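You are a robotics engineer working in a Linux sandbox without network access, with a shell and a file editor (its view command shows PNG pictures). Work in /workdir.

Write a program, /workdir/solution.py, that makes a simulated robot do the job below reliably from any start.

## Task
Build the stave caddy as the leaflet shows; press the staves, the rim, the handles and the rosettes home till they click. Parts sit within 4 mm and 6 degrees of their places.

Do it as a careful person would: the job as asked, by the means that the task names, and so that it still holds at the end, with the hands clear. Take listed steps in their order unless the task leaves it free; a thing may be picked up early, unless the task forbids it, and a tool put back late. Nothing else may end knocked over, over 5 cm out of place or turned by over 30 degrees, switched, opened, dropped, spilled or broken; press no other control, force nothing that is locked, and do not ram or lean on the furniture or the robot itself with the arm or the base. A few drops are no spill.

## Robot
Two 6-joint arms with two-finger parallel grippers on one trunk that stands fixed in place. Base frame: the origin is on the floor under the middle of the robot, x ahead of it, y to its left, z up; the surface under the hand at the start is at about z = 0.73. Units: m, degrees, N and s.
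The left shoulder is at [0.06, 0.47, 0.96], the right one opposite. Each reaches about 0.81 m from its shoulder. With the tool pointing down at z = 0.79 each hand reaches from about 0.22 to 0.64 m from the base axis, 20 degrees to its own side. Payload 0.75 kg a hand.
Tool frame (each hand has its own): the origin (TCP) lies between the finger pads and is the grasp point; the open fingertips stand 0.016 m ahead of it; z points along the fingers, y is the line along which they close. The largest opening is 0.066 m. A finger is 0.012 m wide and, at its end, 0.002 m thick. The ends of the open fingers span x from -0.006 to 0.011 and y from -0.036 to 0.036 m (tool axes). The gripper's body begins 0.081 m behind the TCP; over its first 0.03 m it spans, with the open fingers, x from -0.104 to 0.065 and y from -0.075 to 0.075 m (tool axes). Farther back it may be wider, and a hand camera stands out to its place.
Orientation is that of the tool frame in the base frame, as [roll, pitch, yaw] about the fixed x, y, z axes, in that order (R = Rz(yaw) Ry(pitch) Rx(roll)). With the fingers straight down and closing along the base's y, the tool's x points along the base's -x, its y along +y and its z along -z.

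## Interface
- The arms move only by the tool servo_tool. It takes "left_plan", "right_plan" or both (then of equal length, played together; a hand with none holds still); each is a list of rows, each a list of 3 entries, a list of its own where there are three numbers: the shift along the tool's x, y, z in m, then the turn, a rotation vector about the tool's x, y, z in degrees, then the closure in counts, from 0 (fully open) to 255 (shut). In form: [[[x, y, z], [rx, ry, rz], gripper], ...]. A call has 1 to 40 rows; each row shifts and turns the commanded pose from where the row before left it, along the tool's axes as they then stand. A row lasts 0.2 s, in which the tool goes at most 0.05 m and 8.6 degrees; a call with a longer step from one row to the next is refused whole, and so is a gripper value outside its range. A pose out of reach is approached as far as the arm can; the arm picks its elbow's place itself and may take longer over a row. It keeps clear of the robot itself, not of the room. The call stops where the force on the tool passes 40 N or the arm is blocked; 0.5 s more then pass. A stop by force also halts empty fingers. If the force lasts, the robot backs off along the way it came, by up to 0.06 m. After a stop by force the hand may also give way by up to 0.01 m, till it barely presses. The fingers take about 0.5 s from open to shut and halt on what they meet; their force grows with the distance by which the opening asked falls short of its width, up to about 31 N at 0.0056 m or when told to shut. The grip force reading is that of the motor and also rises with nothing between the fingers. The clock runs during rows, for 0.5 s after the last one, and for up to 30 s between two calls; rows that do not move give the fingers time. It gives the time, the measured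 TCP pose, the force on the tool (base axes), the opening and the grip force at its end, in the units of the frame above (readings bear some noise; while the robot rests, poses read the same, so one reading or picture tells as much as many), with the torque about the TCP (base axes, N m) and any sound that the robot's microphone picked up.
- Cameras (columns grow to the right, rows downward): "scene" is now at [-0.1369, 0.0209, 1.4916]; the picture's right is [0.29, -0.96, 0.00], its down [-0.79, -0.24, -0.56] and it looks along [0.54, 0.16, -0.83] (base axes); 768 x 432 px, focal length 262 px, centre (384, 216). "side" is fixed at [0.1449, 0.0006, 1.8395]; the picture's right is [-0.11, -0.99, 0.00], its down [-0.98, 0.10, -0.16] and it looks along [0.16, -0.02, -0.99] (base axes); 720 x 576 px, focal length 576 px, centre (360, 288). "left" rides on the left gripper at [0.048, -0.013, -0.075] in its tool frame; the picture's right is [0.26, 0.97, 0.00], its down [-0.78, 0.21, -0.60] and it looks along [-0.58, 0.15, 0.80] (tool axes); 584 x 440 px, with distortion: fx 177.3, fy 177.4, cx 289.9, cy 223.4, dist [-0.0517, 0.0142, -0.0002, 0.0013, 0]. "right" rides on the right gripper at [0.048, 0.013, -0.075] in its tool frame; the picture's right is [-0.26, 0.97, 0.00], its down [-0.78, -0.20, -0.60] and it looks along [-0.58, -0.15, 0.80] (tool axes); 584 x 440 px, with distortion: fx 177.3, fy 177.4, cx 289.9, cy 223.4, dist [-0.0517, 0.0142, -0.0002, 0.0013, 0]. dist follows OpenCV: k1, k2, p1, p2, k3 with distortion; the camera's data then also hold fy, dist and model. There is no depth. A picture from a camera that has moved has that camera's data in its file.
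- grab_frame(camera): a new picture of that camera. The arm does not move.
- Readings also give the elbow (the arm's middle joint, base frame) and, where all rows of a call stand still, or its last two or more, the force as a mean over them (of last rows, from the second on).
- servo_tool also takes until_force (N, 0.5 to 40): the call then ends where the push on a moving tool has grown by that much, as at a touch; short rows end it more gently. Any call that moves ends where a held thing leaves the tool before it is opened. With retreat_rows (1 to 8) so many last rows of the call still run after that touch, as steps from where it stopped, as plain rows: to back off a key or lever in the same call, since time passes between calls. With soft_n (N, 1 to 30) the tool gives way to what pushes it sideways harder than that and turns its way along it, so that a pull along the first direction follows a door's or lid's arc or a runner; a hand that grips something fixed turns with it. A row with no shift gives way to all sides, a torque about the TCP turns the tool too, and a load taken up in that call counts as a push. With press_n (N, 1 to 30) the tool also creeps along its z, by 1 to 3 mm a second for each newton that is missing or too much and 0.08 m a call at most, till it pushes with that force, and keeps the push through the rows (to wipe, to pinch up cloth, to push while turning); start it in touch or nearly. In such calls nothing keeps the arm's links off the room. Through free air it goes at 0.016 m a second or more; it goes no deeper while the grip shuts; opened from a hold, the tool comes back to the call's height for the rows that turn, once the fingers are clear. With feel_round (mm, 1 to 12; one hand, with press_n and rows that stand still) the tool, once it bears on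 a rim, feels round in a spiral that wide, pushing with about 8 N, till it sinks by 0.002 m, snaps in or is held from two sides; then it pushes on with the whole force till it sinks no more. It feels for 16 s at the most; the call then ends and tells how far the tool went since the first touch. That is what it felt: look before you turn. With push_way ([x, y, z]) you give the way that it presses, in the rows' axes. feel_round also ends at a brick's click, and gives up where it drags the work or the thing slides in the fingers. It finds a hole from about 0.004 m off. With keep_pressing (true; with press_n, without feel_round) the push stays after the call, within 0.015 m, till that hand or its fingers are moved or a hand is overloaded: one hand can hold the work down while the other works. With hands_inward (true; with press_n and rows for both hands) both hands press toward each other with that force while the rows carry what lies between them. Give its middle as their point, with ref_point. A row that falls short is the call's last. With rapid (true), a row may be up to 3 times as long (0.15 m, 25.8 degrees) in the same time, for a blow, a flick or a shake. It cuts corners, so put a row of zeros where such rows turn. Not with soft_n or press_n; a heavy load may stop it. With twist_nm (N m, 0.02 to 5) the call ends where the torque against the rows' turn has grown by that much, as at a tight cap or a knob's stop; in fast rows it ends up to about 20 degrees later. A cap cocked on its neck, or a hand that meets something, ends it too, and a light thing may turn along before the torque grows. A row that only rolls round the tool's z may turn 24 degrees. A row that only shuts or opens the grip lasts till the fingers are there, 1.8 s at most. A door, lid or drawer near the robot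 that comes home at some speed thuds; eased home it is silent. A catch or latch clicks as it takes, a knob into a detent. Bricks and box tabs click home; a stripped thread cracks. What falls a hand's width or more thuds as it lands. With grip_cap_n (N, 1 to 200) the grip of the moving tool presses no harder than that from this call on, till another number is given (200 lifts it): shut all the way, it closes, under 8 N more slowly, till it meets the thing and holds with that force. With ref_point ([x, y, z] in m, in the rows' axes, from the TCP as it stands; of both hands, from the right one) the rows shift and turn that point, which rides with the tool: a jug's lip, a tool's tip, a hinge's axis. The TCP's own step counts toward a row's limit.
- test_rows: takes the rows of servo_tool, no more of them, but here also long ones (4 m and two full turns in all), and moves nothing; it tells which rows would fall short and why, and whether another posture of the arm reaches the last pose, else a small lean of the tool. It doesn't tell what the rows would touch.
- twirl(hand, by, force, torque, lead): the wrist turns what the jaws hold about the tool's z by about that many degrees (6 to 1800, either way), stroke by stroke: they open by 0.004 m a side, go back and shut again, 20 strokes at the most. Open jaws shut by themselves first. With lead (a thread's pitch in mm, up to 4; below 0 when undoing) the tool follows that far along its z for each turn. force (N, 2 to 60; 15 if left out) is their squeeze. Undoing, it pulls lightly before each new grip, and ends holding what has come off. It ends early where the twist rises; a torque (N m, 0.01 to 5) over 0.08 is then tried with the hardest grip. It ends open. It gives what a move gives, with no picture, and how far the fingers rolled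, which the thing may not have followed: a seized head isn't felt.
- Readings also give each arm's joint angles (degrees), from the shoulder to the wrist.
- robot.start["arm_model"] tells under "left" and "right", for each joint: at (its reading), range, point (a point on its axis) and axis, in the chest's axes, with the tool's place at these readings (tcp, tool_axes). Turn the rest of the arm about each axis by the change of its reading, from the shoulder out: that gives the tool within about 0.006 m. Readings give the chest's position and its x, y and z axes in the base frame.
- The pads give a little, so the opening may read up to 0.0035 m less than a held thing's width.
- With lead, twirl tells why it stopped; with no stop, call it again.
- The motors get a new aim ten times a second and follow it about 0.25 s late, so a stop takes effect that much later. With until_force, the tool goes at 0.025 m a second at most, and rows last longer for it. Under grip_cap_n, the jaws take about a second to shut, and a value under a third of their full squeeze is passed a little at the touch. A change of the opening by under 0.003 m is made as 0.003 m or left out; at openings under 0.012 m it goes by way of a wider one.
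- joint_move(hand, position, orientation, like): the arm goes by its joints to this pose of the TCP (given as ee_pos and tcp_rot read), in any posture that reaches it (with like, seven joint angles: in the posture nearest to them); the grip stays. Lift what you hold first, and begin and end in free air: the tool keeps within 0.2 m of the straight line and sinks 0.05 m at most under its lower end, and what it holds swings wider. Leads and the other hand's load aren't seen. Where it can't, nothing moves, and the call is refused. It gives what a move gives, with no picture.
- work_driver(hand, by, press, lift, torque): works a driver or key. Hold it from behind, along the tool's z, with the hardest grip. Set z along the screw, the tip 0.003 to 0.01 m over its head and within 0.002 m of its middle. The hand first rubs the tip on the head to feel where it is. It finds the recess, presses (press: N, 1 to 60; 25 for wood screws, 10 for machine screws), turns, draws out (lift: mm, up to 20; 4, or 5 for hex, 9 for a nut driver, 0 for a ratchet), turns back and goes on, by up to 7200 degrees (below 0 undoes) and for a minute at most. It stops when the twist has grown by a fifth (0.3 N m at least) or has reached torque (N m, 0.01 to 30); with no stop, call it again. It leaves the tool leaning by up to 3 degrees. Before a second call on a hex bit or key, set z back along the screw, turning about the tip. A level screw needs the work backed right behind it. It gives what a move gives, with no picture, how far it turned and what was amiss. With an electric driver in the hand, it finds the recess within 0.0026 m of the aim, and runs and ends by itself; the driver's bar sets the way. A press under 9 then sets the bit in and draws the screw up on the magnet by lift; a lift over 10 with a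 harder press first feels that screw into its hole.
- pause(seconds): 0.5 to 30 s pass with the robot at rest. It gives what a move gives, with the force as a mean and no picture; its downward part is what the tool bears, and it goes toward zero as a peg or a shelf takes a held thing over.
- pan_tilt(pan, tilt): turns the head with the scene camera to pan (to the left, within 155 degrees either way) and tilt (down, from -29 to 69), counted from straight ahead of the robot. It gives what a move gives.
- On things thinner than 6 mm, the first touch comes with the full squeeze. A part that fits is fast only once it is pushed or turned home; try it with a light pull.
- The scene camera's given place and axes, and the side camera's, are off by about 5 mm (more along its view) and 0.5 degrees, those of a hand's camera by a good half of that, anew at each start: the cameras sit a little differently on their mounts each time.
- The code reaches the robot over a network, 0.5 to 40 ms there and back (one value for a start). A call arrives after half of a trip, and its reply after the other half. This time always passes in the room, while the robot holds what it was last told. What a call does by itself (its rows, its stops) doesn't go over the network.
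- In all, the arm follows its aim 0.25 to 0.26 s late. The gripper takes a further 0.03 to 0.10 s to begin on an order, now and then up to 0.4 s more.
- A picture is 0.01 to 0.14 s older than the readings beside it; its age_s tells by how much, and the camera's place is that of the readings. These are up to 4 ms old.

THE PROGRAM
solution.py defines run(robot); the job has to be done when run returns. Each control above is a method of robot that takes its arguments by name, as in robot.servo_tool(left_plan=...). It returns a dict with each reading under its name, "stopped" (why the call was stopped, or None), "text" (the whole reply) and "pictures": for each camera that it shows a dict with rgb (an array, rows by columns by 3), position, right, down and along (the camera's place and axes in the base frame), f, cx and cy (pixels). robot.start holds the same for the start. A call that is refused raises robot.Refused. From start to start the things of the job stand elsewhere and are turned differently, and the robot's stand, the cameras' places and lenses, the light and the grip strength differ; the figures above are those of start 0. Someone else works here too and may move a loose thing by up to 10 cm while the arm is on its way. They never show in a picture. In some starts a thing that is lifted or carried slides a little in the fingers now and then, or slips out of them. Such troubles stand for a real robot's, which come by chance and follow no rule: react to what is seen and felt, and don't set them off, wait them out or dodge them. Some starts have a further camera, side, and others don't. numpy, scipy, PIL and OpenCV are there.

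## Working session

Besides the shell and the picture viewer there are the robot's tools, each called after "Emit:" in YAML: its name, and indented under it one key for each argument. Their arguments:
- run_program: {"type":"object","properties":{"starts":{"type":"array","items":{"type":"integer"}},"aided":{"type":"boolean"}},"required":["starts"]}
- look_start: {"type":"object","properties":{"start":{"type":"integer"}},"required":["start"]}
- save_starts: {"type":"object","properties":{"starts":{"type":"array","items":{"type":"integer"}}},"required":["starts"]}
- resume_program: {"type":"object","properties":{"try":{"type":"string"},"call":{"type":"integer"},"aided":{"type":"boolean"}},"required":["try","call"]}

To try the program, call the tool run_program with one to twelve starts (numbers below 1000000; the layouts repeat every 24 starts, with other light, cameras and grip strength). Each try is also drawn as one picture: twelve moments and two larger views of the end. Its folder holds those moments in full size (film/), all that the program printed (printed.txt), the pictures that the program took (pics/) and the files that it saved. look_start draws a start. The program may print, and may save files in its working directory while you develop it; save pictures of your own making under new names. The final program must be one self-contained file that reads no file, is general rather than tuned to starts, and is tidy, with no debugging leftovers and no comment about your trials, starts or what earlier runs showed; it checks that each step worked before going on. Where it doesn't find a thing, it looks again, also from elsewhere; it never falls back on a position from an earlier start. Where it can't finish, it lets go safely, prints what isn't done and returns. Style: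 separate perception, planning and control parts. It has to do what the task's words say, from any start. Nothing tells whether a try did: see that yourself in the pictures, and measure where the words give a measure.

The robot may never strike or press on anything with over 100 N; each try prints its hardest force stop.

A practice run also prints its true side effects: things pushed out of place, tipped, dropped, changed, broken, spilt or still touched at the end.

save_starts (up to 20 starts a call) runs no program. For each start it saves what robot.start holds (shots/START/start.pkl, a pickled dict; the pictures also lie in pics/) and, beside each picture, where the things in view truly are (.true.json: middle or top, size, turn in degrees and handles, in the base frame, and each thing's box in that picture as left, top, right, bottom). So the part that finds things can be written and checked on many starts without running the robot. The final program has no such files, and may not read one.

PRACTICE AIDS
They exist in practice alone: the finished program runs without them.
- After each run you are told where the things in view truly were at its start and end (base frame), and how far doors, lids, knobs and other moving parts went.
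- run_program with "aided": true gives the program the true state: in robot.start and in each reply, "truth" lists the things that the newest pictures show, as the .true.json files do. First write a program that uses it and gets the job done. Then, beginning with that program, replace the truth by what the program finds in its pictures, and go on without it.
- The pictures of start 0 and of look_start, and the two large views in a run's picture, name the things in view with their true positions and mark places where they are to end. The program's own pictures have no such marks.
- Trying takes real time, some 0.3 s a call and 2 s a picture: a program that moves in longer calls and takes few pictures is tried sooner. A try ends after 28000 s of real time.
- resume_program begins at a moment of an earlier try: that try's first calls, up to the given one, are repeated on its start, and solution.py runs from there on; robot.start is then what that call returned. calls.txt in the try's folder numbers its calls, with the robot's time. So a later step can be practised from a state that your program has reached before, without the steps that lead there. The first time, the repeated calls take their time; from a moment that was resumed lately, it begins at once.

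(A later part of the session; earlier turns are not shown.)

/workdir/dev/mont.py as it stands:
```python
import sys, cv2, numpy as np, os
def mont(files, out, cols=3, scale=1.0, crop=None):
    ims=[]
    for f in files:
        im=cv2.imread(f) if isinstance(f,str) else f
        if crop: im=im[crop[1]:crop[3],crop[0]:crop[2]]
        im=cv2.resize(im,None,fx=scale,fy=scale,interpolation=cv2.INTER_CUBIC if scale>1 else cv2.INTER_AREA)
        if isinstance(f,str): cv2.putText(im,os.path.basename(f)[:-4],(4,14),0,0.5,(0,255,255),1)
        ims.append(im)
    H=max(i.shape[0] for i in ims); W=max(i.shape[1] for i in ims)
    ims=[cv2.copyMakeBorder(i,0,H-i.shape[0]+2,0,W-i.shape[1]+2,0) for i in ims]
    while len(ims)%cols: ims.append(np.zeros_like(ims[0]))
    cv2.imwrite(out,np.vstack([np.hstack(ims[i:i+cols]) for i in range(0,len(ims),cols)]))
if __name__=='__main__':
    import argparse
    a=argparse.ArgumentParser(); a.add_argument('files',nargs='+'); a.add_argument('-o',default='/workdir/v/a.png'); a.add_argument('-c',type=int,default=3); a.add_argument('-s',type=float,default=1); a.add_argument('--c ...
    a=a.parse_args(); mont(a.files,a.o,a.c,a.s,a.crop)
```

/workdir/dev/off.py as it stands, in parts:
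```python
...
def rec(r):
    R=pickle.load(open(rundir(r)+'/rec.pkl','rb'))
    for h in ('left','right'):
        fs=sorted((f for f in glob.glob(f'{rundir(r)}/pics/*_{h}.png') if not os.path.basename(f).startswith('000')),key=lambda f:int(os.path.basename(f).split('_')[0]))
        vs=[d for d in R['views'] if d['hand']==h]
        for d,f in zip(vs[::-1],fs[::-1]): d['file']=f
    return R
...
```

```bash
cd /workdir/dev; cat src/80_steps.py src/82_top.py
```

```text
# ======================================================================================
# The job: its steps
# ======================================================================================

CARRY_HEIGHT = 0.945
TCP = np.zeros(3)
TRIES = 6
TRIAL_SHIFTS = [(0, 0), (-2, 0), (2, 0), (0, 2), (0, -2), (-4, 0), (4, 0)]


class Job(Scout):
    def persist(self, arm, take, put, sits):
        """Takes a part and puts it in its place, again and again until it sits there."""
        for self.tries in range(TRIES):
            try:
                if not arm.holds:
                    take(arm)
                put(arm)
            except Trouble as trouble:
                note("TROUBLE", trouble)
                self.back_off(arm)
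            if not arm.holds and sits(arm):
                return
        raise Trouble("it does not come to sit right")

    def back_off(self, arm):
        """Takes the hand straight up, with empty fingers a little apart."""
        arm.relax()
        if not arm.holds:
            arm.grip(min(arm.width + 8 * MM, OPEN))
        arm.rise(max(CARRY_HEIGHT - arm.target[2, 3], 0), stride=0.02)

    def feel_in(self, arm, tool, point, depth):
        """Pushes the load into its hole from a pose at the mouth, until it has sunk by depth;
        where it will not go, tries round about. Returns the pose from which it went in."""
        mouth = apply(tool, point)
        outward = unit((mouth - arm.chain.shoulder) * [1, 1, 0])
        for ahead, aside in TRIAL_SHIFTS:
            aim = shifted(tool, (ahead * outward + aside * np.cross(UP, outward)) * MM)
            arm.settle(shifted(aim, 4 * MM * UP), point, within=0.6 * MM)
            before = arm.at(point) - apply(aim, point)
            arm.move(shifted(aim, -3 * MM * UP), stride=0.003, free=False)
            middle = arm.at(point) - mouth
            clicked = arm.press(aim, point, 6, mouth[2] - depth)
            note("try", ahead, aside, before / MM, middle / MM, (arm.at(point) - mouth) / MM, arm.force)
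            if clicked or arm.at(point)[2] < mouth[2] - depth:
                return aim
        raise Trouble("it does not find its hole")

    def tap_home(self, arm, point, place, blocks, give):
        """Sets the shut fingertips on a point, draws it over its place and presses.

        Returns whether it clicked, and whether it bore the fingertips to the end.
        """
        tool, tip = tapping_pose(arm.chain, point, blocks)
        arm.travel(shifted(tool, 6 * MM * UP), max(tool[2, 3] + 0.02, arm.target[2, 3]), 0)
        arm.settle(shifted(tool, 4 * MM * UP), tip, within=MM)
        arm.move(shifted(tool, -3 * MM * UP), stride=0.003, free=False)
        arm.bear(tool, tip, 5)
        clicked = arm.press(shifted(tool, place - point), tip, 31, point[2] - give)
        bore = arm.at(tip)[2] > point[2] - give
        arm.rise(0.025)
        return clicked, bore

    # The base

    def centre_base(self):
        """Hauls the base to where both arms reach it well."""
        arm = self.left
        self.park(self.right)
        spot, far = work_spot(*sight_room([view for _, view in self.table_views], self.places["base"]), self.places["base"])
        note("spot", spot[:2, 3], far[:2, 3])
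        for _ in range(8):
            self.seek_caddy(arm)
            base = self.places["base"]
            turn = wrap(yaw_of(spot) - yaw_of(base), 180)
            way, detour = (np.linalg.norm((end - base)[:2, 3]) for end in (spot, far))
            note("base", base[:2, 3], yaw_of(base))
            if way < 0.015 and abs(turn) < 18:
                break
            end, way = (far, detour) if abs(turn) > 20 + way / 0.0015 and way < detour else (spot, way)
            limit = 10 + way / 0.0015
            try:
                self.haul(arm, base, flat_pose(*end[:3, 3], yaw_of(base) + np.clip(turn, -limit, limit)))
            except Trouble as trouble:
                note("TROUBLE", trouble)
            arm.relax()
            arm.rise(0.04)
            arm.closure = 0
        self.park(arm)

    def haul(self, arm, start, end):
        grip, width, easy = plan_haul(arm.chain, start, end)
        note("haul", width, easy, tilt_of(grip))
        corner = lowest_corner(30)
        arm.travel(shifted(start @ grip, 6 * MM * UP), 0.85, width)
        arm.settle(shifted(start @ grip, 6 * MM * UP), corner, within=1.2 * MM)
        arm.move(shifted(start @ grip, -3 * MM * UP), stride=0.004, free=False)
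        arm.bear(start @ grip, corner, 8)
        depth = arm.at(corner)[2]
        note("depth", (depth - BASE_TOP) / MM)
        if depth < BASE_TOP - 0.011:
            raise Trouble("the fingertips have missed the base")
        distance, angle = gap(start, end)
        count = int(max(distance / 0.018, angle / 8)) + 1
        for share in np.r_[np.arange(1, count + 1) / count, 1]:
            arm.bear(blend(start, end, share) @ grip, corner, 8)
            self.places["base"] = levelled(arm.tool @ inverse(grip), BASE_TOP)
            if arm.at(corner)[2] > depth + 3.5 * MM:
                raise Trouble("the fingertips have come out of the holes")

    # The pad

    def lay_pad(self):
        self.seek_caddy(self.right)
        self.persist(self.right, self.take_pad, self.put_pad, self.pad_sits)

    def take_pad(self, arm):
        pad = self.seek_pad()
        blocks = self.tray_blocks() + [Block(self.places["rim"], BASE_HALF, self.places["rim"][2, 3])]
        easy, grip, pad, _ = best_transfer(arm.chain, pad_grips(), OPEN, (either_way(pad), blocks, 0.06),
                                           (either_way(self.places["base"]), [], 0.06))
        note("pad grip", pad[:3, 3] / MM, easy, 180 - tilt_of(grip), grip[:3, 3] / MM)
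        arm.travel(shifted(pad @ grip, 0.045 * UP), SAFE_HEIGHT, OPEN)
        pads = find_pads(arm.look(), pad[:2, 3], 0.08, pad[2, 3])
        if not pads or gap(turned_like(pads[0], pad), pad)[0] > 0.015:
            raise Trouble("the pad is no longer where it was")
        pad = turned_like(pads[0], pad)
        arm.move(shifted(pad @ grip, 0.018 * UP))
        arm.settle(shifted(pad @ grip, 0.018 * UP))
        arm.move(pad @ grip, stride=0.008)
        held = inverse(pad) @ arm.tool
        arm.grip(0.052)
        note("pad width", arm.width, (held - grip)[:3, 3] / MM)
        if not arm.holds:
            raise Trouble("the pad is not in the fingers")
        arm.load, arm.load_bodies = inverse(shifted(grip, (held - grip)[:3, 3] * [1, 0, 1])), [PAD_BODY]
        arm.rise(0.02)

    def put_pad(self, arm):
        base = self.places["base"]
        self.seek_caddy(arm, SAFE_HEIGHT + 0.015)
        if gap(base, self.places["base"])[0] > 6 * MM:
            base = self.places["base"]
        tool = easiest(arm.chain, [place @ inverse(arm.load) for place in either_way(base)], arm.width)
        arm.travel(shifted(tool, 5 * MM * UP), BASE_TOP + 0.06)
        arm.settle(shifted(tool, 5 * MM * UP))
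        arm.move(shifted(tool, -0.5 * MM * UP), stride=0.003, free=False)
        arm.grip(OPEN)
        arm.rise(0.03)

    def pad_sits(self, arm):
        view, base = self.seek_caddy(arm), self.places["base"]
        for pad in find_pads(view, base[:2, 3], 0.15, BASE_TOP)[:1]:
            self.places["pad"] = pad
            distance, angle = gap(turned_like(pad, base), base)
            note("pad on base", distance / MM, angle)
            return max(distance / MM, angle) < 1.4 + 0.4 * self.tries
        return False

    # The staves

    def set_staves(self):
        arm = self.right
        while not self.standing.all():
            holes = apply(self.places["base"], STAVE_HOLES)
            self.hole = np.where(self.standing, 0, np.linalg.norm(holes - arm.chain.shoulder, axis=1)).argmax()
            self.clicked = False
            self.persist(arm, self.take_stave, self.put_stave, self.stave_sits)
            checkpoint(self, "stave")

    def stave_top(self):
        return apply(self.places["base"], STAVE_HOLES[self.hole] + (STAVE_TOP - BASE_TOP) * UP)

    def take_stave(self, arm):
        if not self.racked.any():
            raise Trouble("no stave is left")
        slot = np.flatnonzero(self.racked)[0]
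        foot = apply(self.places["rack"], RACK_PLACES[slot])
        blocks = self.tray_blocks(without=slot)
        easy, (pick, _) = stave_grip(arm.chain, [(foot + STAVE_LENGTH * UP, 0.026, blocks, 0.11),
                                                 (self.stave_top(), 0.02, self.stave_blocks(), 0.11)])
        note("stave", slot, "hole", self.hole, easy, 180 - tilt_of(pick))
        arm.travel(shifted(pick, 0.035 * UP), SAFE_HEIGHT, 0.04)
        seen, top, backing = sight_standing_stave(arm.look(), foot)
        note("racked", (seen - foot) / MM, backing)
        if backing < 0.5:
            self.racked[slot] = False
            raise Trouble("a stave is missing from the rack")
        self.places["rack"] = shifted(self.places["rack"], seen - foot)
        pick = shifted(pick, seen - foot)
        arm.closure = closure_for(0.026)
        arm.move(pick, stride=0.012)
        arm.settle(pick, within=1.2 * MM)
        arm.grip(0)
        if not arm.holds:
            raise Trouble("the stave is not in the fingers")
        self.racked[slot] = False
        arm.load, arm.load_bodies = inverse(arm.tool) @ pose(seen), [STAVE_BODY]
        arm.rise(0.025)

    def put_stave(self, arm):
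        rotation = holding_pose(arm.chain, self.stave_top(), arm.load, self.stave_blocks())[:3, :3]

        def upright(foot):
            return grip_at(foot, turn_onto(rotation @ arm.load[:3, 2], UP) @ rotation, arm.load[:3, 3])

        arm.travel(upright(apply(self.places["base"], (0, 0, 0.1))), CARRY_HEIGHT)
        if not self.spot_caddy(arm.past_load(arm.look())):
            self.seek_caddy(arm, CARRY_HEIGHT)
            raise Trouble("the base is no longer where it was")
        arm.travel(upright(apply(self.places["base"], (0, 0, 0.028))), arm.target[2, 3])
        view = arm.look()
        stave, backing = sight_held_stave(view, arm.tool, arm.tool @ arm.load)
        note("held", (stave - arm.tool @ arm.load)[:3, 3] / MM, tilt_of(stave), backing)
        if backing < 0.5:
            raise Trouble("the stave is not to be seen in the fingers")
        arm.load = inverse(arm.tool) @ stave
        if not self.spot_caddy(arm.past_load(view)):
            raise Trouble("the base is no longer where it was")
        hole, foot = apply(self.places["base"], STAVE_HOLES[self.hole]), arm.load[:3, 3]
        arm.move(upright(hole + 0.028 * UP), upright(hole + 0.004 * UP))
        clicks = arm.clicks
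        self.feel_in(arm, upright(hole), foot, 6.5 * MM)
        self.clicked = arm.clicks > clicks or arm.press(upright(hole), foot, 16, hole[2] - 0.018)
        arm.grip(0.02)
        arm.rise(0.035)

    def stave_sits(self, arm):
        """Whether a stave stands in the hole; one that has not clicked yet is pressed home."""
        firm = 0
        for _ in range(TRIES):
            if self.clicked or firm == 2:
                self.standing[self.hole] = True
                return True
            arm.closure = 0
            view = self.seek_caddy(arm)
            if self.marks[self.hole] > 0.85:
                return False
            _, top, backing = sight_loose_stave(view, self.stave_top() - (STAVE_LENGTH - MM) * UP)
            note("in hole?", (top - self.stave_top()) / MM, backing, self.marks[self.hole])
            self.clicked, bore = self.tap_home(arm, top, self.stave_top(), self.stave_blocks(), 6 * MM)
            firm += bore
            note("tapped", self.clicked, bore)
        raise Trouble("a stave cannot be pressed home")

    # The bands

    def slip_on_bands(self):
        self.park(self.right)
        while self.layers < len(BANDS):
            self.colour = list(BANDS)[self.layers]
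            self.persist(self.left, self.take_band, self.put_band, self.band_sits)
            self.layers += 1
            checkpoint(self, "band")
        self.park(self.left)

    def band_places(self, depth):
        """The poses of a band whose underside is so far below the staves' tops."""
        return either_way(levelled(self.places["base"], STAVE_TOP - depth))

    def take_band(self, arm):
        band = self.seek_band(self.colour)
        easy, grip, band, _ = best_transfer(arm.chain, band_grips(), 0.022, (either_way(band), self.band_blocks(), 0.1),
                                            (self.band_places(0.006), self.stave_blocks(), 0.04))
        note("band grip", band[:3, 3] / MM, tilt_of(band), easy, 180 - tilt_of(grip), grip[:3, 3] / MM)
        arm.travel(shifted(band @ grip, 0.07 * UP), SAFE_HEIGHT, 0.04)
        seen, backing = fit_band([arm.look().shrunk(2)], band, (6, 6, 2, 0.3, 0.3, 3))
        note("band again", (seen - band)[:3, 3] / MM, backing)
        if backing < 0.4:
            raise Trouble("the band is no longer where it was")
        self.close_on(arm, seen, grip, 0.022, 0.016, BAND_BODY, 4)
        arm.rise(0.03)

    def close_on(self, arm, part, grip, width, depth, bodies, newtons=200):
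        """Comes down on a part by this depth, with the fingers so far apart, and grips it."""
        tool = part @ grip
        arm.closure = closure_for(width)
        arm.move(shifted(tool, depth * UP), stride=0.02)
        arm.settle(shifted(tool, depth * UP), within=1.2 * MM, tries=3)
        arm.move(tool, stride=0.008)
        miss = apply(inverse(tool), arm.at(TCP))
        arm.grip(0, newtons)
        note("closed", arm.width, miss / MM)
        if not arm.holds:
            raise Trouble("it is not in the fingers")
        arm.load, arm.load_bodies = inverse(grip @ pose(miss * [1, 0, 1])), bodies

    def hover(self, arm, places):
        """Holds the load at the easiest of these poses and takes a picture."""
        tool = easiest(arm.chain, [place @ inverse(arm.load) for place in places], arm.width, lift=0.02)
        height = max(tool[2, 3] + 0.01, arm.target[2, 3])
        arm.travel(tool, height)
        return arm.look()

    def confirm_caddy(self, arm, view):
        if not self.spot_caddy(view):
            self.seek_caddy(arm, CARRY_HEIGHT)
            raise Trouble("the base is no longer where it was")

    def put_band(self, arm):
        """A grip squashes a band. So its gripped wall is set on the staves and the fingers are only loosened:
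        the band springs back, tips level in them, and can be drawn over the staves."""
        view = self.hover(arm, self.band_places(-0.022))
        load, squashed, backing = sight_held_band(view, arm.tool, arm.load)
        if backing < 0.35:
            raise Trouble("the band is not to be seen in the fingers")
        self.confirm_caddy(arm, view.behind([apply(arm.tool @ squashed, bar) for bar in BAND_BODY]))
        band = min(self.band_places(0), key=lambda place: gap(place, arm.tool @ load)[1])

        def wall_at(out, up):
            return band @ pose((0, out, up), spin(0, -9)) @ pose((0, -BAND_HALF[1], 0)) @ inverse(load)

        arm.move(wall_at(0.039, 0.008))
        arm.settle(wall_at(0.039, 0.006), within=0.8 * MM)
        arm.move(wall_at(0.039, -0.001), stride=0.004, free=False)
        note("set", apply(inverse(wall_at(0.039, 0)), arm.at(TCP)) / MM)
        arm.grip(arm.width + 3.2 * MM)
        arm.move(wall_at(0.0475, 0), wall_at(0.0475, -0.004), stride=0.003, free=False)
        arm.grip(0.015)
        arm.rise(0.05)

    def band_sits(self, arm):
        arm.closure = 0
        view = self.seek_caddy(arm, 0.9)
        place = levelled(self.places["base"], self.layer_height())
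        band, backing = fit_band([view], place, (2, 2, 5, 3, 3, 2))
        colour, share = band_colour(view, band)
        note("band on", (band - place)[:3, 3] / MM, tilt_of(band), backing, colour, share)
        return backing > 0.45 and colour == self.colour and share > 0.55 and gap(band, place)[0] < 6 * MM and tilt_of(band) < 5

    # The rim

    def fit_on_rim(self):
        self.clicked = False
        self.persist(self.right, self.take_rim, self.put_rim, self.rim_sits)

    def rim_places(self, above):
        return either_way(levelled(self.places["base"], STAVE_TOP + above))

    def take_rim(self, arm):
        rim = self.seek_rim()
        easy, grip, rim, _ = best_transfer(arm.chain, rim_grips(), 0.04, (either_way(rim), self.tray_blocks(), 0.1),
                                           (self.rim_places(0), [], 0.05))
        note("rim grip", rim[:3, 3] / MM, easy, 180 - tilt_of(grip), grip[:3, 3] / MM)
        arm.travel(shifted(rim @ grip, 0.05 * UP), SAFE_HEIGHT, 0.05)
        seen, backing = fit_rim(arm.look(), rim, (6, 6, 3, 1, 1, 3))
        note("rim again", (seen - rim)[:3, 3] / MM, tilt_of(seen), backing)
        if backing < 0.5:
            raise Trouble("the rim is no longer where it was")
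        self.close_on(arm, seen, grip, 0.04, 0.014, RIM_BODY)
        arm.rise(0.03)

    def put_rim(self, arm):
        aside = np.sign(inverse(arm.load)[:2, 3] + inverse(arm.load)[:2, 0] * 0.02) * 0.015
        view = self.hover(arm, [place @ pose((*aside, 0)) for place in self.rim_places(0.05)])
        load, backing = fit_load(view, arm.tool, arm.load, rim_outline)
        if backing < 0.5:
            raise Trouble("the rim is not to be seen in the fingers")
        arm.load = load
        self.confirm_caddy(arm, arm.past_load(view))
        tool = min(self.rim_places(RIM_THICKNESS), key=lambda place: gap(place, arm.tool @ load)[1]) @ inverse(load)
        arm.move(shifted(tool, 0.012 * UP), shifted(tool, 0.005 * UP))
        show(arm, "over")
        clicks = arm.clicks
        tool = self.feel_in(arm, tool, load[:3, 3], 5 * MM)
        show(arm, "in")
        self.clicked = arm.clicks > clicks or arm.press(tool, TCP, 16, tool[2, 3] - 0.018)
        show(arm, "pressed")
        arm.grip(0.036)
        arm.rise(0.035)

    def rim_sits(self, arm):
        view = self.look_at(arm, self.places["base"][:3, 3] + 0.08 * UP, 0.17)
        seat = self.rim_places(0)[0]
        rim, backing = fit_rim(view, seat, (3, 3, 4, 2, 2, 2))
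        note("rim on", (rim - seat)[:3, 3] / MM, tilt_of(rim), backing, self.clicked)
        if not self.clicked:
            tools = [(grip_at(seat[:3, 3], seat[:3, :3] @ hand_down(yaw, lean), lowest_corner(lean)), lean)
                     for yaw in (0, 180) for lean in range(-24, 41, 8)]
            tool, lean = max(tools, key=lambda t: ease(arm.chain, t[0], OPEN, lift=0.03) - abs(t[1]) / 100)
            arm.travel(shifted(tool, 8 * MM * UP), SAFE_HEIGHT, OPEN)
            arm.settle(shifted(tool, 6 * MM * UP), lowest_corner(lean), within=MM)
            arm.move(shifted(tool, -2 * MM * UP), stride=0.003, free=False)
            self.clicked = arm.press(tool, lowest_corner(lean), 31, STAVE_TOP - 6 * MM)
            show(arm, "both")
            arm.rise(0.03)
        return self.clicked
```

```bash
cd /workdir/dev; cat devlog.py e13.py e11.py e14.py e15.py; cat off.py views.py ed.py
```

```text
# ---------------- development harness (not part of the final program) ----------------
import pickle, time, os, traceback
np.set_printoptions(suppress=True, linewidth=200, precision=2)
LOG = open("log.txt", "w")
REC = dict(calls=[], views=[], notes=[])
def log(*a):
    print("[%d]" % Spy.n, *a, file=LOG); LOG.flush()
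class Spy:
    n = 0
    truth = {}
    def __init__(self, robot):
        self.r = robot; self.start = robot.start; self.Refused = robot.Refused
        Spy.truth = robot.start.get("truth"); Spy.last_truth = Spy.truth
    def __getattr__(self, name):
        def call(**kw):
            r = getattr(self.r, name)(**kw); Spy.n += 1
            if r.get("truth") and name == "grab_frame": Spy.last_truth = r["truth"]
            REC["calls"].append((Spy.n, name, {k: v for k, v in kw.items() if not k.endswith("_plan")}, {k: v for k, v in r.items() if k not in ("pictures",)}))
            extra = [l for l in r.get("text", "").split("\n") if l and not l.startswith(("left_", "right_", "time_s", "chest", "head pan", "right joints", "left joints"))]
            if name != "grab_frame" and extra: log("   >>", " | ".join(extra)[:300])
            return r
        return call
_look, _send = Arm.look, Arm.send
def look(self, *a, **k):
    v = _look(self, *a, **k); v.n = Spy.n; v.truth = Spy.last_truth
    REC["views"].append(dict(n=Spy.n, hand=self.name, joints=v.joints, width=v.width, camera=v.camera, offsets=self.chain.offsets.copy(), mount=self.chain.mount_error.copy(), truth=Spy.last_truth))
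    return v
def send(self, aims, *a, **k):
    try: _send(self, aims, *a, **k)
    finally: REC["notes"].append(("send", Spy.n, self.name, np.array(aims), self.aim.copy(), self.joints.copy(), self.goal.copy(), self.trail.copy(), self.trails.copy(), None, self.force.copy(), self.width))
Arm.look, Arm.send = look, send
def save_rec(): pickle.dump(REC, open("rec.pkl", "wb"))
def things(name, truth=None): return [t for t in (truth or Spy.last_truth or []) if name in t["name"]]

def checkpoint(job, tag):
    log("checkpoint", tag)
    if tag != "ready": job = copy.copy(job); job.table_views = []; job.records = []; job.outlines = {}
    class P(pickle.Pickler):
        def persistent_id(self, o): return "robot" if isinstance(o, Spy) else None
        def reducer_override(self, o):
            if isinstance(o, View): return (View.__new__, (View,), {k: ({} if k == "cache" else v.astype(np.uint8) if k in ("rgb", "free") else v) for k, v in o.__dict__.items()})
            return NotImplemented
    import sys, types
    m = sys.modules.setdefault(__name__, types.ModuleType(__name__)); m.__dict__.update({k: v for k, v in globals().items() if isinstance(v, type)})
    with open("ck_%d.pkl" % Spy.n, "wb") as f: P(f).dump(job)
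def restore(robot, path):
    class U(pickle.Unpickler):
        def persistent_load(self, i): return robot
        def find_class(self, m, n): return globals()[n] if n in globals() and isinstance(globals()[n], type) and not m.startswith(("numpy", "scipy")) else super().find_class(m, n)
    Spy.n = int(path.split("_")[-1][:-4])
    job = U(open(path, "rb")).load()
    for _, v in getattr(job, "table_views", []): v.rgb, v.free = v.rgb.astype(np.float32), v.free.astype(np.float32)
    fresh = Job(robot)
    for o, f in ((job, fresh), (job.left, fresh.left), (job.right, fresh.right)):
        for k, v in f.__dict__.items(): o.__dict__.setdefault(k, v)
    return job

def state(a, tag=""):
    T = a.tool; r = a.reply
    log(tag, "p", T[:3, 3] * 1000, "err", (T - a.target)[:3, 3] * 1000, "F", a.force, "w", round(a.width * 1000, 1), "side", a.side_push[:2])
def observe(arm, c, d=0.2, z=0.83):
    out = bearing(c - arm.chain.shoulder)
    for lean in range(70, 0, -3):
        T = pose(np.array([c[0], c[1], z]) - d * heading(out), hand_down(out, lean))
        if arm.chain.margin(T) > 0: break
    log("observer lean", lean)
    arm.move(shifted(T, [0, 0, 0.05]), T)
def guarded(f):
    def run(robot):
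        robot = Spy(robot)
        try: f(robot)
        except Exception:
            log(traceback.format_exc()); print(traceback.format_exc()[-120:])
        finally: save_rec()
    return run
def note(*w): log(*[round(float(x), 3) if isinstance(x, (float, np.floating)) else np.array(x) if isinstance(x, list) else x for x in w])
def show(arm, tag):
    arm.look(); base = things("base")[0]; B = flat_pose(*base["centre"][:2], STAVE_TOP, base["yaw"])
    t = max(things("band"), key=lambda t: t["centre"][2])
    log(tag, arm.width, arm.reply["left_finger_force"], "band", apply(inverse(B), t["centre"]) * 1000, t["yaw"] - base["yaw"], t["tilt"], "err", (arm.tool - arm.target)[:3, 3] * 1000)
_sits = Job.band_sits
def band_sits(self, arm):
    r = _sits(self, arm)
    for turn, lean in ((0, 35), (40, 25)):
        self.look_at(arm, self.places["base"][:3, 3] + 0.04 * UP, 0.2, turn, lean, floor=0.9)
    on = [t for t in things("band") if np.linalg.norm(t["centre"][:2] - self.places["base"][:2, 3]) < 0.03]
    good = len(on) == self.layers + 1 and all(t["tilt"] < 4 for t in on) and max(t["centre"][2] for t in on) < self.layer_height(1)
    log("TRUTH", r, good, [(t["centre"], t["yaw"], t["tilt"]) for t in on])
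    if not good and len(on) > self.layers: raise RuntimeError("hung")
    return good
Job.band_sits = band_sits
TRIES = 3
@guarded
def run(robot):
    job = Job(robot)
    job.get_ready(); job.centre_base(); job.lay_pad(); checkpoint(job, "pad")
    job.set_staves(); job.slip_on_bands(); checkpoint(job, "bands")
    print("bands on")
def show(arm, tag):
    arm.look(); base = things("base")
    log(tag, arm.width, [(t["name"], t["centre"], t["yaw"], t["tilt"]) for t in things("rim") + things("base") + things("handle") + things("rosette")], arm.force)
TRIES = 1
@guarded
def run(robot):
    job = restore(robot, CK)
    job.fit_on_rim(); job.look_at(job.right, job.places["base"][:3, 3], 0.22); checkpoint(job, "rim")
def watch(job, c, d=0.13):
    arm = job.left
    out = bearing(c - arm.chain.shoulder)
    for lean in range(90, 0, -3):
        R = hand_down(out, lean); T = pose(c - d * R @ unit([-0.1, 0, 1]) - R @ arm.chain.mount()[:3, 3], R)
        T = pose(c - 0.085 * R[:, 2] , R)
        if arm.chain.margin(T) > 0 and clearance(T, OPEN, [Block(job.places["base"], BASE_HALF, 0.835), Block(pose(), (2, 2), 0.76)]) > 0.01: break
    log("observer lean", lean, T[:3, 3])
    arm.travel(T, 0.93, OPEN); arm.look()
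@guarded
def run(robot):
    job = restore(robot, CK); arm = job.right
    rack = job.places["rack"]
    H = rack @ flat_pose(-0.103, 0.110, 0.010, 0)
    for how in ((0.16, 0, 0), (0.16, 50, 20), (0.16, -50, 20), (0.16, 0, 40)):
        job.look_at(arm, H[:3, 3] + 0.02 * UP, *how, floor=0.83)
    grips = [(grip_at(np.array([0, 0, 3]) * MM, hand_down(0, lean), lowest_corner(lean)), abs(lean) / 100) for lean in range(-32, 41, 8)]
    base = levelled(job.places["base"], STAVE_TOP)
    seat = max((base @ flat_pose(x, 0, 0, 90) for x in (0.054, -0.054)), key=lambda p: p[0, 3])
    easy, grip, H, seat = best_transfer(arm.chain, grips, 0.024, (either_way(H), [], 0.06), (either_way(seat), [], 0.03))
    log("handle", easy, H[:3, 3], yaw_of(H), grip[:3, 3], 180 - tilt_of(grip), seat[:3, 3], yaw_of(seat))
    arm.travel(shifted(H @ grip, 0.06 * UP), SAFE_HEIGHT, 0.03); arm.look()
    job.close_on(arm, H, grip, 0.03, 0.045, [])
    arm.look(); arm.rise(0.03); arm.look()
    arm.travel(shifted(seat @ grip, 0.06 * UP), 0.92); arm.look()
    watch(job, seat[:3, 3] + 0.05 * UP)
    arm.move(shifted(seat @ grip, 0.018 * UP)); arm.settle(shifted(seat @ grip, 0.016 * UP)); arm.look(); job.left.look()
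    job.H, job.seat, job.grip = H, seat, grip
    checkpoint(job, "handle held")
exec(open('/workdir/dev/e14.py').read().split('@guarded')[0])
@guarded
def run(robot):
    job = restore(robot, CK); arm = job.right
    arm.load = arm.load @ pose((0, 0, 0.0045))
    v = arm.look()
    rim, s = fit_rim(v.behind([apply(arm.tool @ arm.load, cuboid(46, 8, 0, 46))]), levelled(job.places["base"], STAVE_TOP), (3, 3, 2, 0.5, 0.5, 2))
    log("rim", (rim - job.places["base"])[:3, 3] / MM, s)
    seat = turned_like(max((levelled(rim, STAVE_TOP) @ flat_pose(x, 0, 0, 90) for x in (0.054, -0.054)), key=lambda p: p[0, 3]), job.seat)
    tool = shifted(seat, 0.010 * UP) @ inverse(arm.load)
    clicks = arm.clicks
    tool = job.feel_in(arm, tool, arm.load[:3, 3], 5 * MM)
    arm.look(); job.left.look()
    if arm.clicks == clicks: arm.press(tool, arm.load[:3, 3], 22, STAVE_TOP - 0.006)
    arm.look(); job.left.look()
    arm.grip(0.026); arm.rise(0.055); job.left.look(); job.park(job.left)
    job.look_at(arm, job.places["base"][:3, 3] + 0.09 * UP, 0.17, floor=0.92)
    arm.closure = 0
    rack = job.places["rack"]
    v = job.look_at(arm, apply(rack, (-0.103, 0.08, 0.01)), 0.16)
    log(job.rosettes)
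    face = min(job.rosettes, key=lambda f: f[1])
    v = job.look_at(arm, face, 0.14, floor=0.8); face = find_rosettes(v, face[:2], 0.05, face[2])[0]
    job.look_at(arm, face, 0.14, 40, 35, floor=0.79)
    tool = grip_at(face - 0.008 * UP, hand_down(bearing(face - arm.chain.shoulder)), lowest_corner(0))
    arm.travel(shifted(tool, 0.03 * UP), 0.82, 0.05); arm.look()
    job.close_on(arm, pose(face), inverse(pose(face)) @ tool, 0.05, 0.014, [])
    arm.look(); arm.rise(0.03); arm.look()
    P = apply(levelled(job.places["base"], STAVE_TOP), ROSETTE_HOLES); P = P[P[:, 1].argmax()]
    arm.travel(pose(P + 0.055 * UP, hand_down(bearing(P - arm.chain.shoulder))), 0.93); arm.look()
    watch(job, P + 0.04 * UP)
    checkpoint(job, "rosette held")
from lib import *
import pickle,json,glob,os,time
np.set_printoptions(suppress=True,linewidth=220,precision=2)
def rundir(r): return r if os.path.isdir(r) else sorted(glob.glob(f'/workdir/runs/{r}*'))[0]
import functools
@functools.lru_cache(64)
def rec(r):
    R=pickle.load(open(rundir(r)+'/rec.pkl','rb'))
    for h in ('left','right'):
        fs=sorted((f for f in glob.glob(f'{rundir(r)}/pics/*_{h}.png') if not os.path.basename(f).startswith('000')),key=lambda f:int(os.path.basename(f).split('_')[0]))
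        vs=[d for d in R['views'] if d['hand']==h]
        for d,f in zip(vs[::-1],fs[::-1]): d['file']=f
    return R
LENS=dict(f=177.3,fy=177.4,cx=289.9,cy=223.4,dist=[-0.0517,0.0142,-0.0002,0.0013,0])
import geo
_p=geo.start(0)['pictures']['right']; LENS={k:_p[k] for k in LENS}
def chain_of(d):
    ch=Chain(d['hand']); ch.offsets=d['offsets']; ch.mount_error=d['mount']; return ch
def load(r,d,ch=None):
    rgb=cv2.imread(d['file'])[...,::-1]
    ch=ch or chain_of(d)
    v=View(dict(LENS,rgb=rgb),ch.true_pose(d['joints'])@ch.mount(),d['joints'],d['width']); mask_fingers(v,ch.mount()); v.n=d['n']; v.truth=d.get('truth'); v.chain=ch; v.hand=d['hand']
    return v
def getview(r,n,ch=None): return load(r,[d for d in rec(r)['views'] if d['n']==n][0],ch)
def bgr(v): return np.ascontiguousarray(np.clip(v.rgb if hasattr(v,'rgb') else v,0,255).astype(np.uint8)[...,::-1])
def draw(v,pts=(),scale=2,colour=(0,255,0),im=None,r=1):
    if im is None: im=cv2.resize(bgr(v),None,fx=scale,fy=scale,interpolation=cv2.INTER_CUBIC)
    for u in v.project(np.asarray(pts).reshape(-1,3)) if len(pts) else []:
        if np.abs(u).max()<2000: cv2.circle(im,tuple(int(round(c*16)) for c in (u+0.5)*scale-0.5),r*16,colour,-1,cv2.LINE_AA,4)
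    return im
def ortho(v,frame,hx,hy,res=0.25e-3):
    xs=np.arange(-hx,hx,res)+res/2; ys=np.arange(-hy,hy,res)+res/2
    P=np.stack(np.broadcast_arrays(xs[None,:],-ys[:,None],0.),-1)
    u=v.project(apply(frame,P)).astype(np.float32)
    return cv2.remap(bgr(v),u,None,cv2.INTER_CUBIC)
from mont import mont
def things(name,truth): return [t for t in truth or [] if name in t['name']]
import lib as _lib
class _U(pickle.Unpickler):
    def persistent_load(self,i): return None
    def find_class(self,m,n): return getattr(_lib,n) if hasattr(_lib,n) and isinstance(getattr(_lib,n),type) and not m.startswith(('numpy','scipy')) else super().find_class(m,n)
def ck(r,n): return _U(open(rundir(r)+'/ck_%d.pkl'%n,'rb')).load()
# usage: views.py RUN [n ...|-k] [c=3] [s=0.9]
from off import *
import sys
r=sys.argv[1]; opt=dict(a.split('=') for a in sys.argv[2:] if '=' in a); ns=[int(a) for a in sys.argv[2:] if '=' not in a]
V=rec(r)['views']
V=V[ns[0]:] if ns and ns[0]<0 else [d for d in V if not ns or d['n'] in ns]
ims=[]
for d in V:
    im=cv2.imread(d['file'])[:int(opt.get('h',345))].copy(); cv2.putText(im,'%d %s'%(d['n'],d['hand'][0]),(4,14),0,0.5,(0,255,255),1); ims.append(im)
mont(ims,'/workdir/v/a.png',int(opt.get('c',3)),float(opt.get('s',0.9)))
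def sub(f,a,b,n=1):
    f='/workdir/dev/src/'+f if not f.startswith('/') else f
    s=open(f).read(); assert a in s,(f,a); open(f,'w').write(s.replace(a,b,n))
def between(f,a,b,new):
    f='/workdir/dev/src/'+f if not f.startswith('/') else f
    s=open(f).read(); i=s.index(a); j=s.index(b,i+1) if b else len(s); open(f,'w').write(s[:i]+new+s[j:])
```

```bash
cd /workdir/dev; cat /workdir/runs/038_start5/log.txt | cut -c1-220 | head -60; python - <<'E'
from off import *
for r in ('037','038'):
    print(r,[(d['n'],d['hand'][0]) for d in rec(r)['views']])
E
python views.py 038 760 762 764 766 772 774 c=3 s=1.0 2>&1 | tail -2
```

```text
[718] rim [-0.54 -0.83 84.4 ] 0.9015151515151515
[727] press 3 [ 7.   2.7 -1.1  1.4  3.8] [14.   1.  -2.5  1.5  6.8] 0
[728] try 0 0 [ 3.27 -2.54  4.75] [ 3.49 -0.64  1.63] [ 1.   -2.41  1.51] [5.1 3.6 4.4]
[736] press 2 [ 7.   0.8 -0.4  1.3  2.6] [10.5  0.8 -0.6  1.3  8.6] 0
[737] try -2 0 [ 2.57 -1.51  4.26] [ 1.37 -0.69  1.85] [-0.23 -2.44  2.33] [ 0.2 -3.4  0. ]
[747]    >> heard: snap
[747] press 4 [ 7.   1.4 -0.2  2.3  3. ] [17.5 -1.5 -0.7 -9.3 16.3] 1
[748] try 2 0 [ 0.27 -0.58  3.51] [4.06 3.32 1.86] [-0.23  1.2  -9.31] [ 3.2 -1.3  1. ]
[760] [array([ 0.47, -0.42,  0.76]), array([ 0.47, -0.42,  0.76])]
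[769] closed 0.024 [0.49 0.93 0.01]
[774] observer lean 45 [0.32 0.08 0.93]
[775]    >> left hand out of reach, approached as far as the arm can: row 9 (row 9: the arm would meet the other arm; short by 0.028 m and 5.0 degrees)
[775] Traceback (most recent call last):
  File "solution.py", line 2147, in run
    try: f(robot)
         ~^^^^^^^
  File "solution.py", line 2184, in run
    watch(job, P + 0.04 * UP)
    ~~~~~^^^^^^^^^^^^^^^^^^^^
  File "<string>", line 9, in watch
  File "solution.py", line 1223, in travel
    self.move(start, *over, end, tool)
    ~~~~~~~~~^^^^^^^^^^^^^^^^^^^^^^^^^
  File "solution.py", line 1206, in move
    self.send(self.aims_along(waypoints, stride), rest)
    ~~~~~~~~~^^^^^^^^^^^^^^^^^^^^^^^^^^^^^^^^^^^^^^^^^^
  File "solution.py", line 2105, in send
    try: _send(self, aims, *a, **k)
         ~~~~~^^^^^^^^^^^^^^^^^^^^^
  File "solution.py", line 1184, in send
    raise Trouble("the %s arm fell short" % self.name)
<run_path>.Trouble: the left arm fell short

037 [(689, 'r'), (691, 'r'), (693, 'r'), (695, 'r'), (698, 'r'), (703, 'r'), (705, 'r'), (707, 'r'), (709, 'l'), (716, 'r'), (717, 'l')]
038 [(718, 'r'), (749, 'r'), (750, 'l'), (751, 'r'), (752, 'l'), (755, 'l'), (758, 'r'), (760, 'r'), (762, 'r'), (764, 'r'), (766, 'r'), (770, 'r'), (772, 'r'), (774, 'r')]
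```

View /workdir/start0/pics/000_side.png

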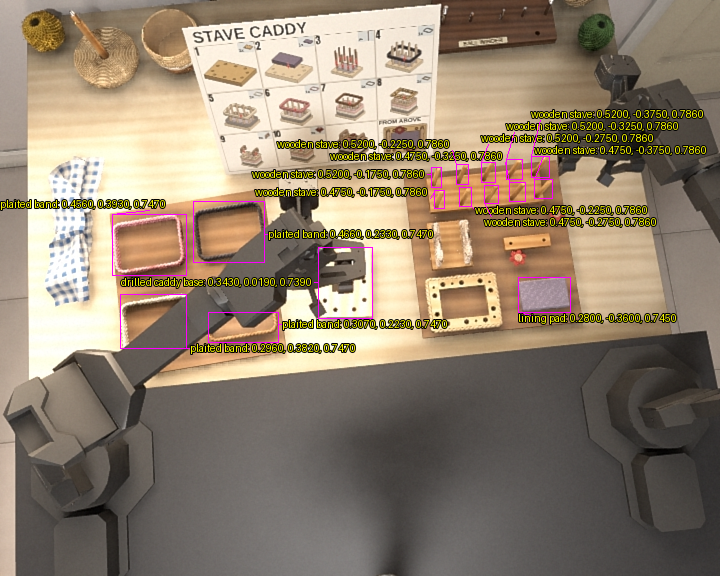

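```bash
cd /workdir/dev; python views.py 038 758 760 762 764 766 770 772 774 749 c=3 s=1.0 2>&1 | tail -2; cp /workdir/v/a.png /workdir/v/b.png; python views.py 037 689 691 693 695 698 703 705 707 716 c=3 s=1.0
```

```text
(no output)
```

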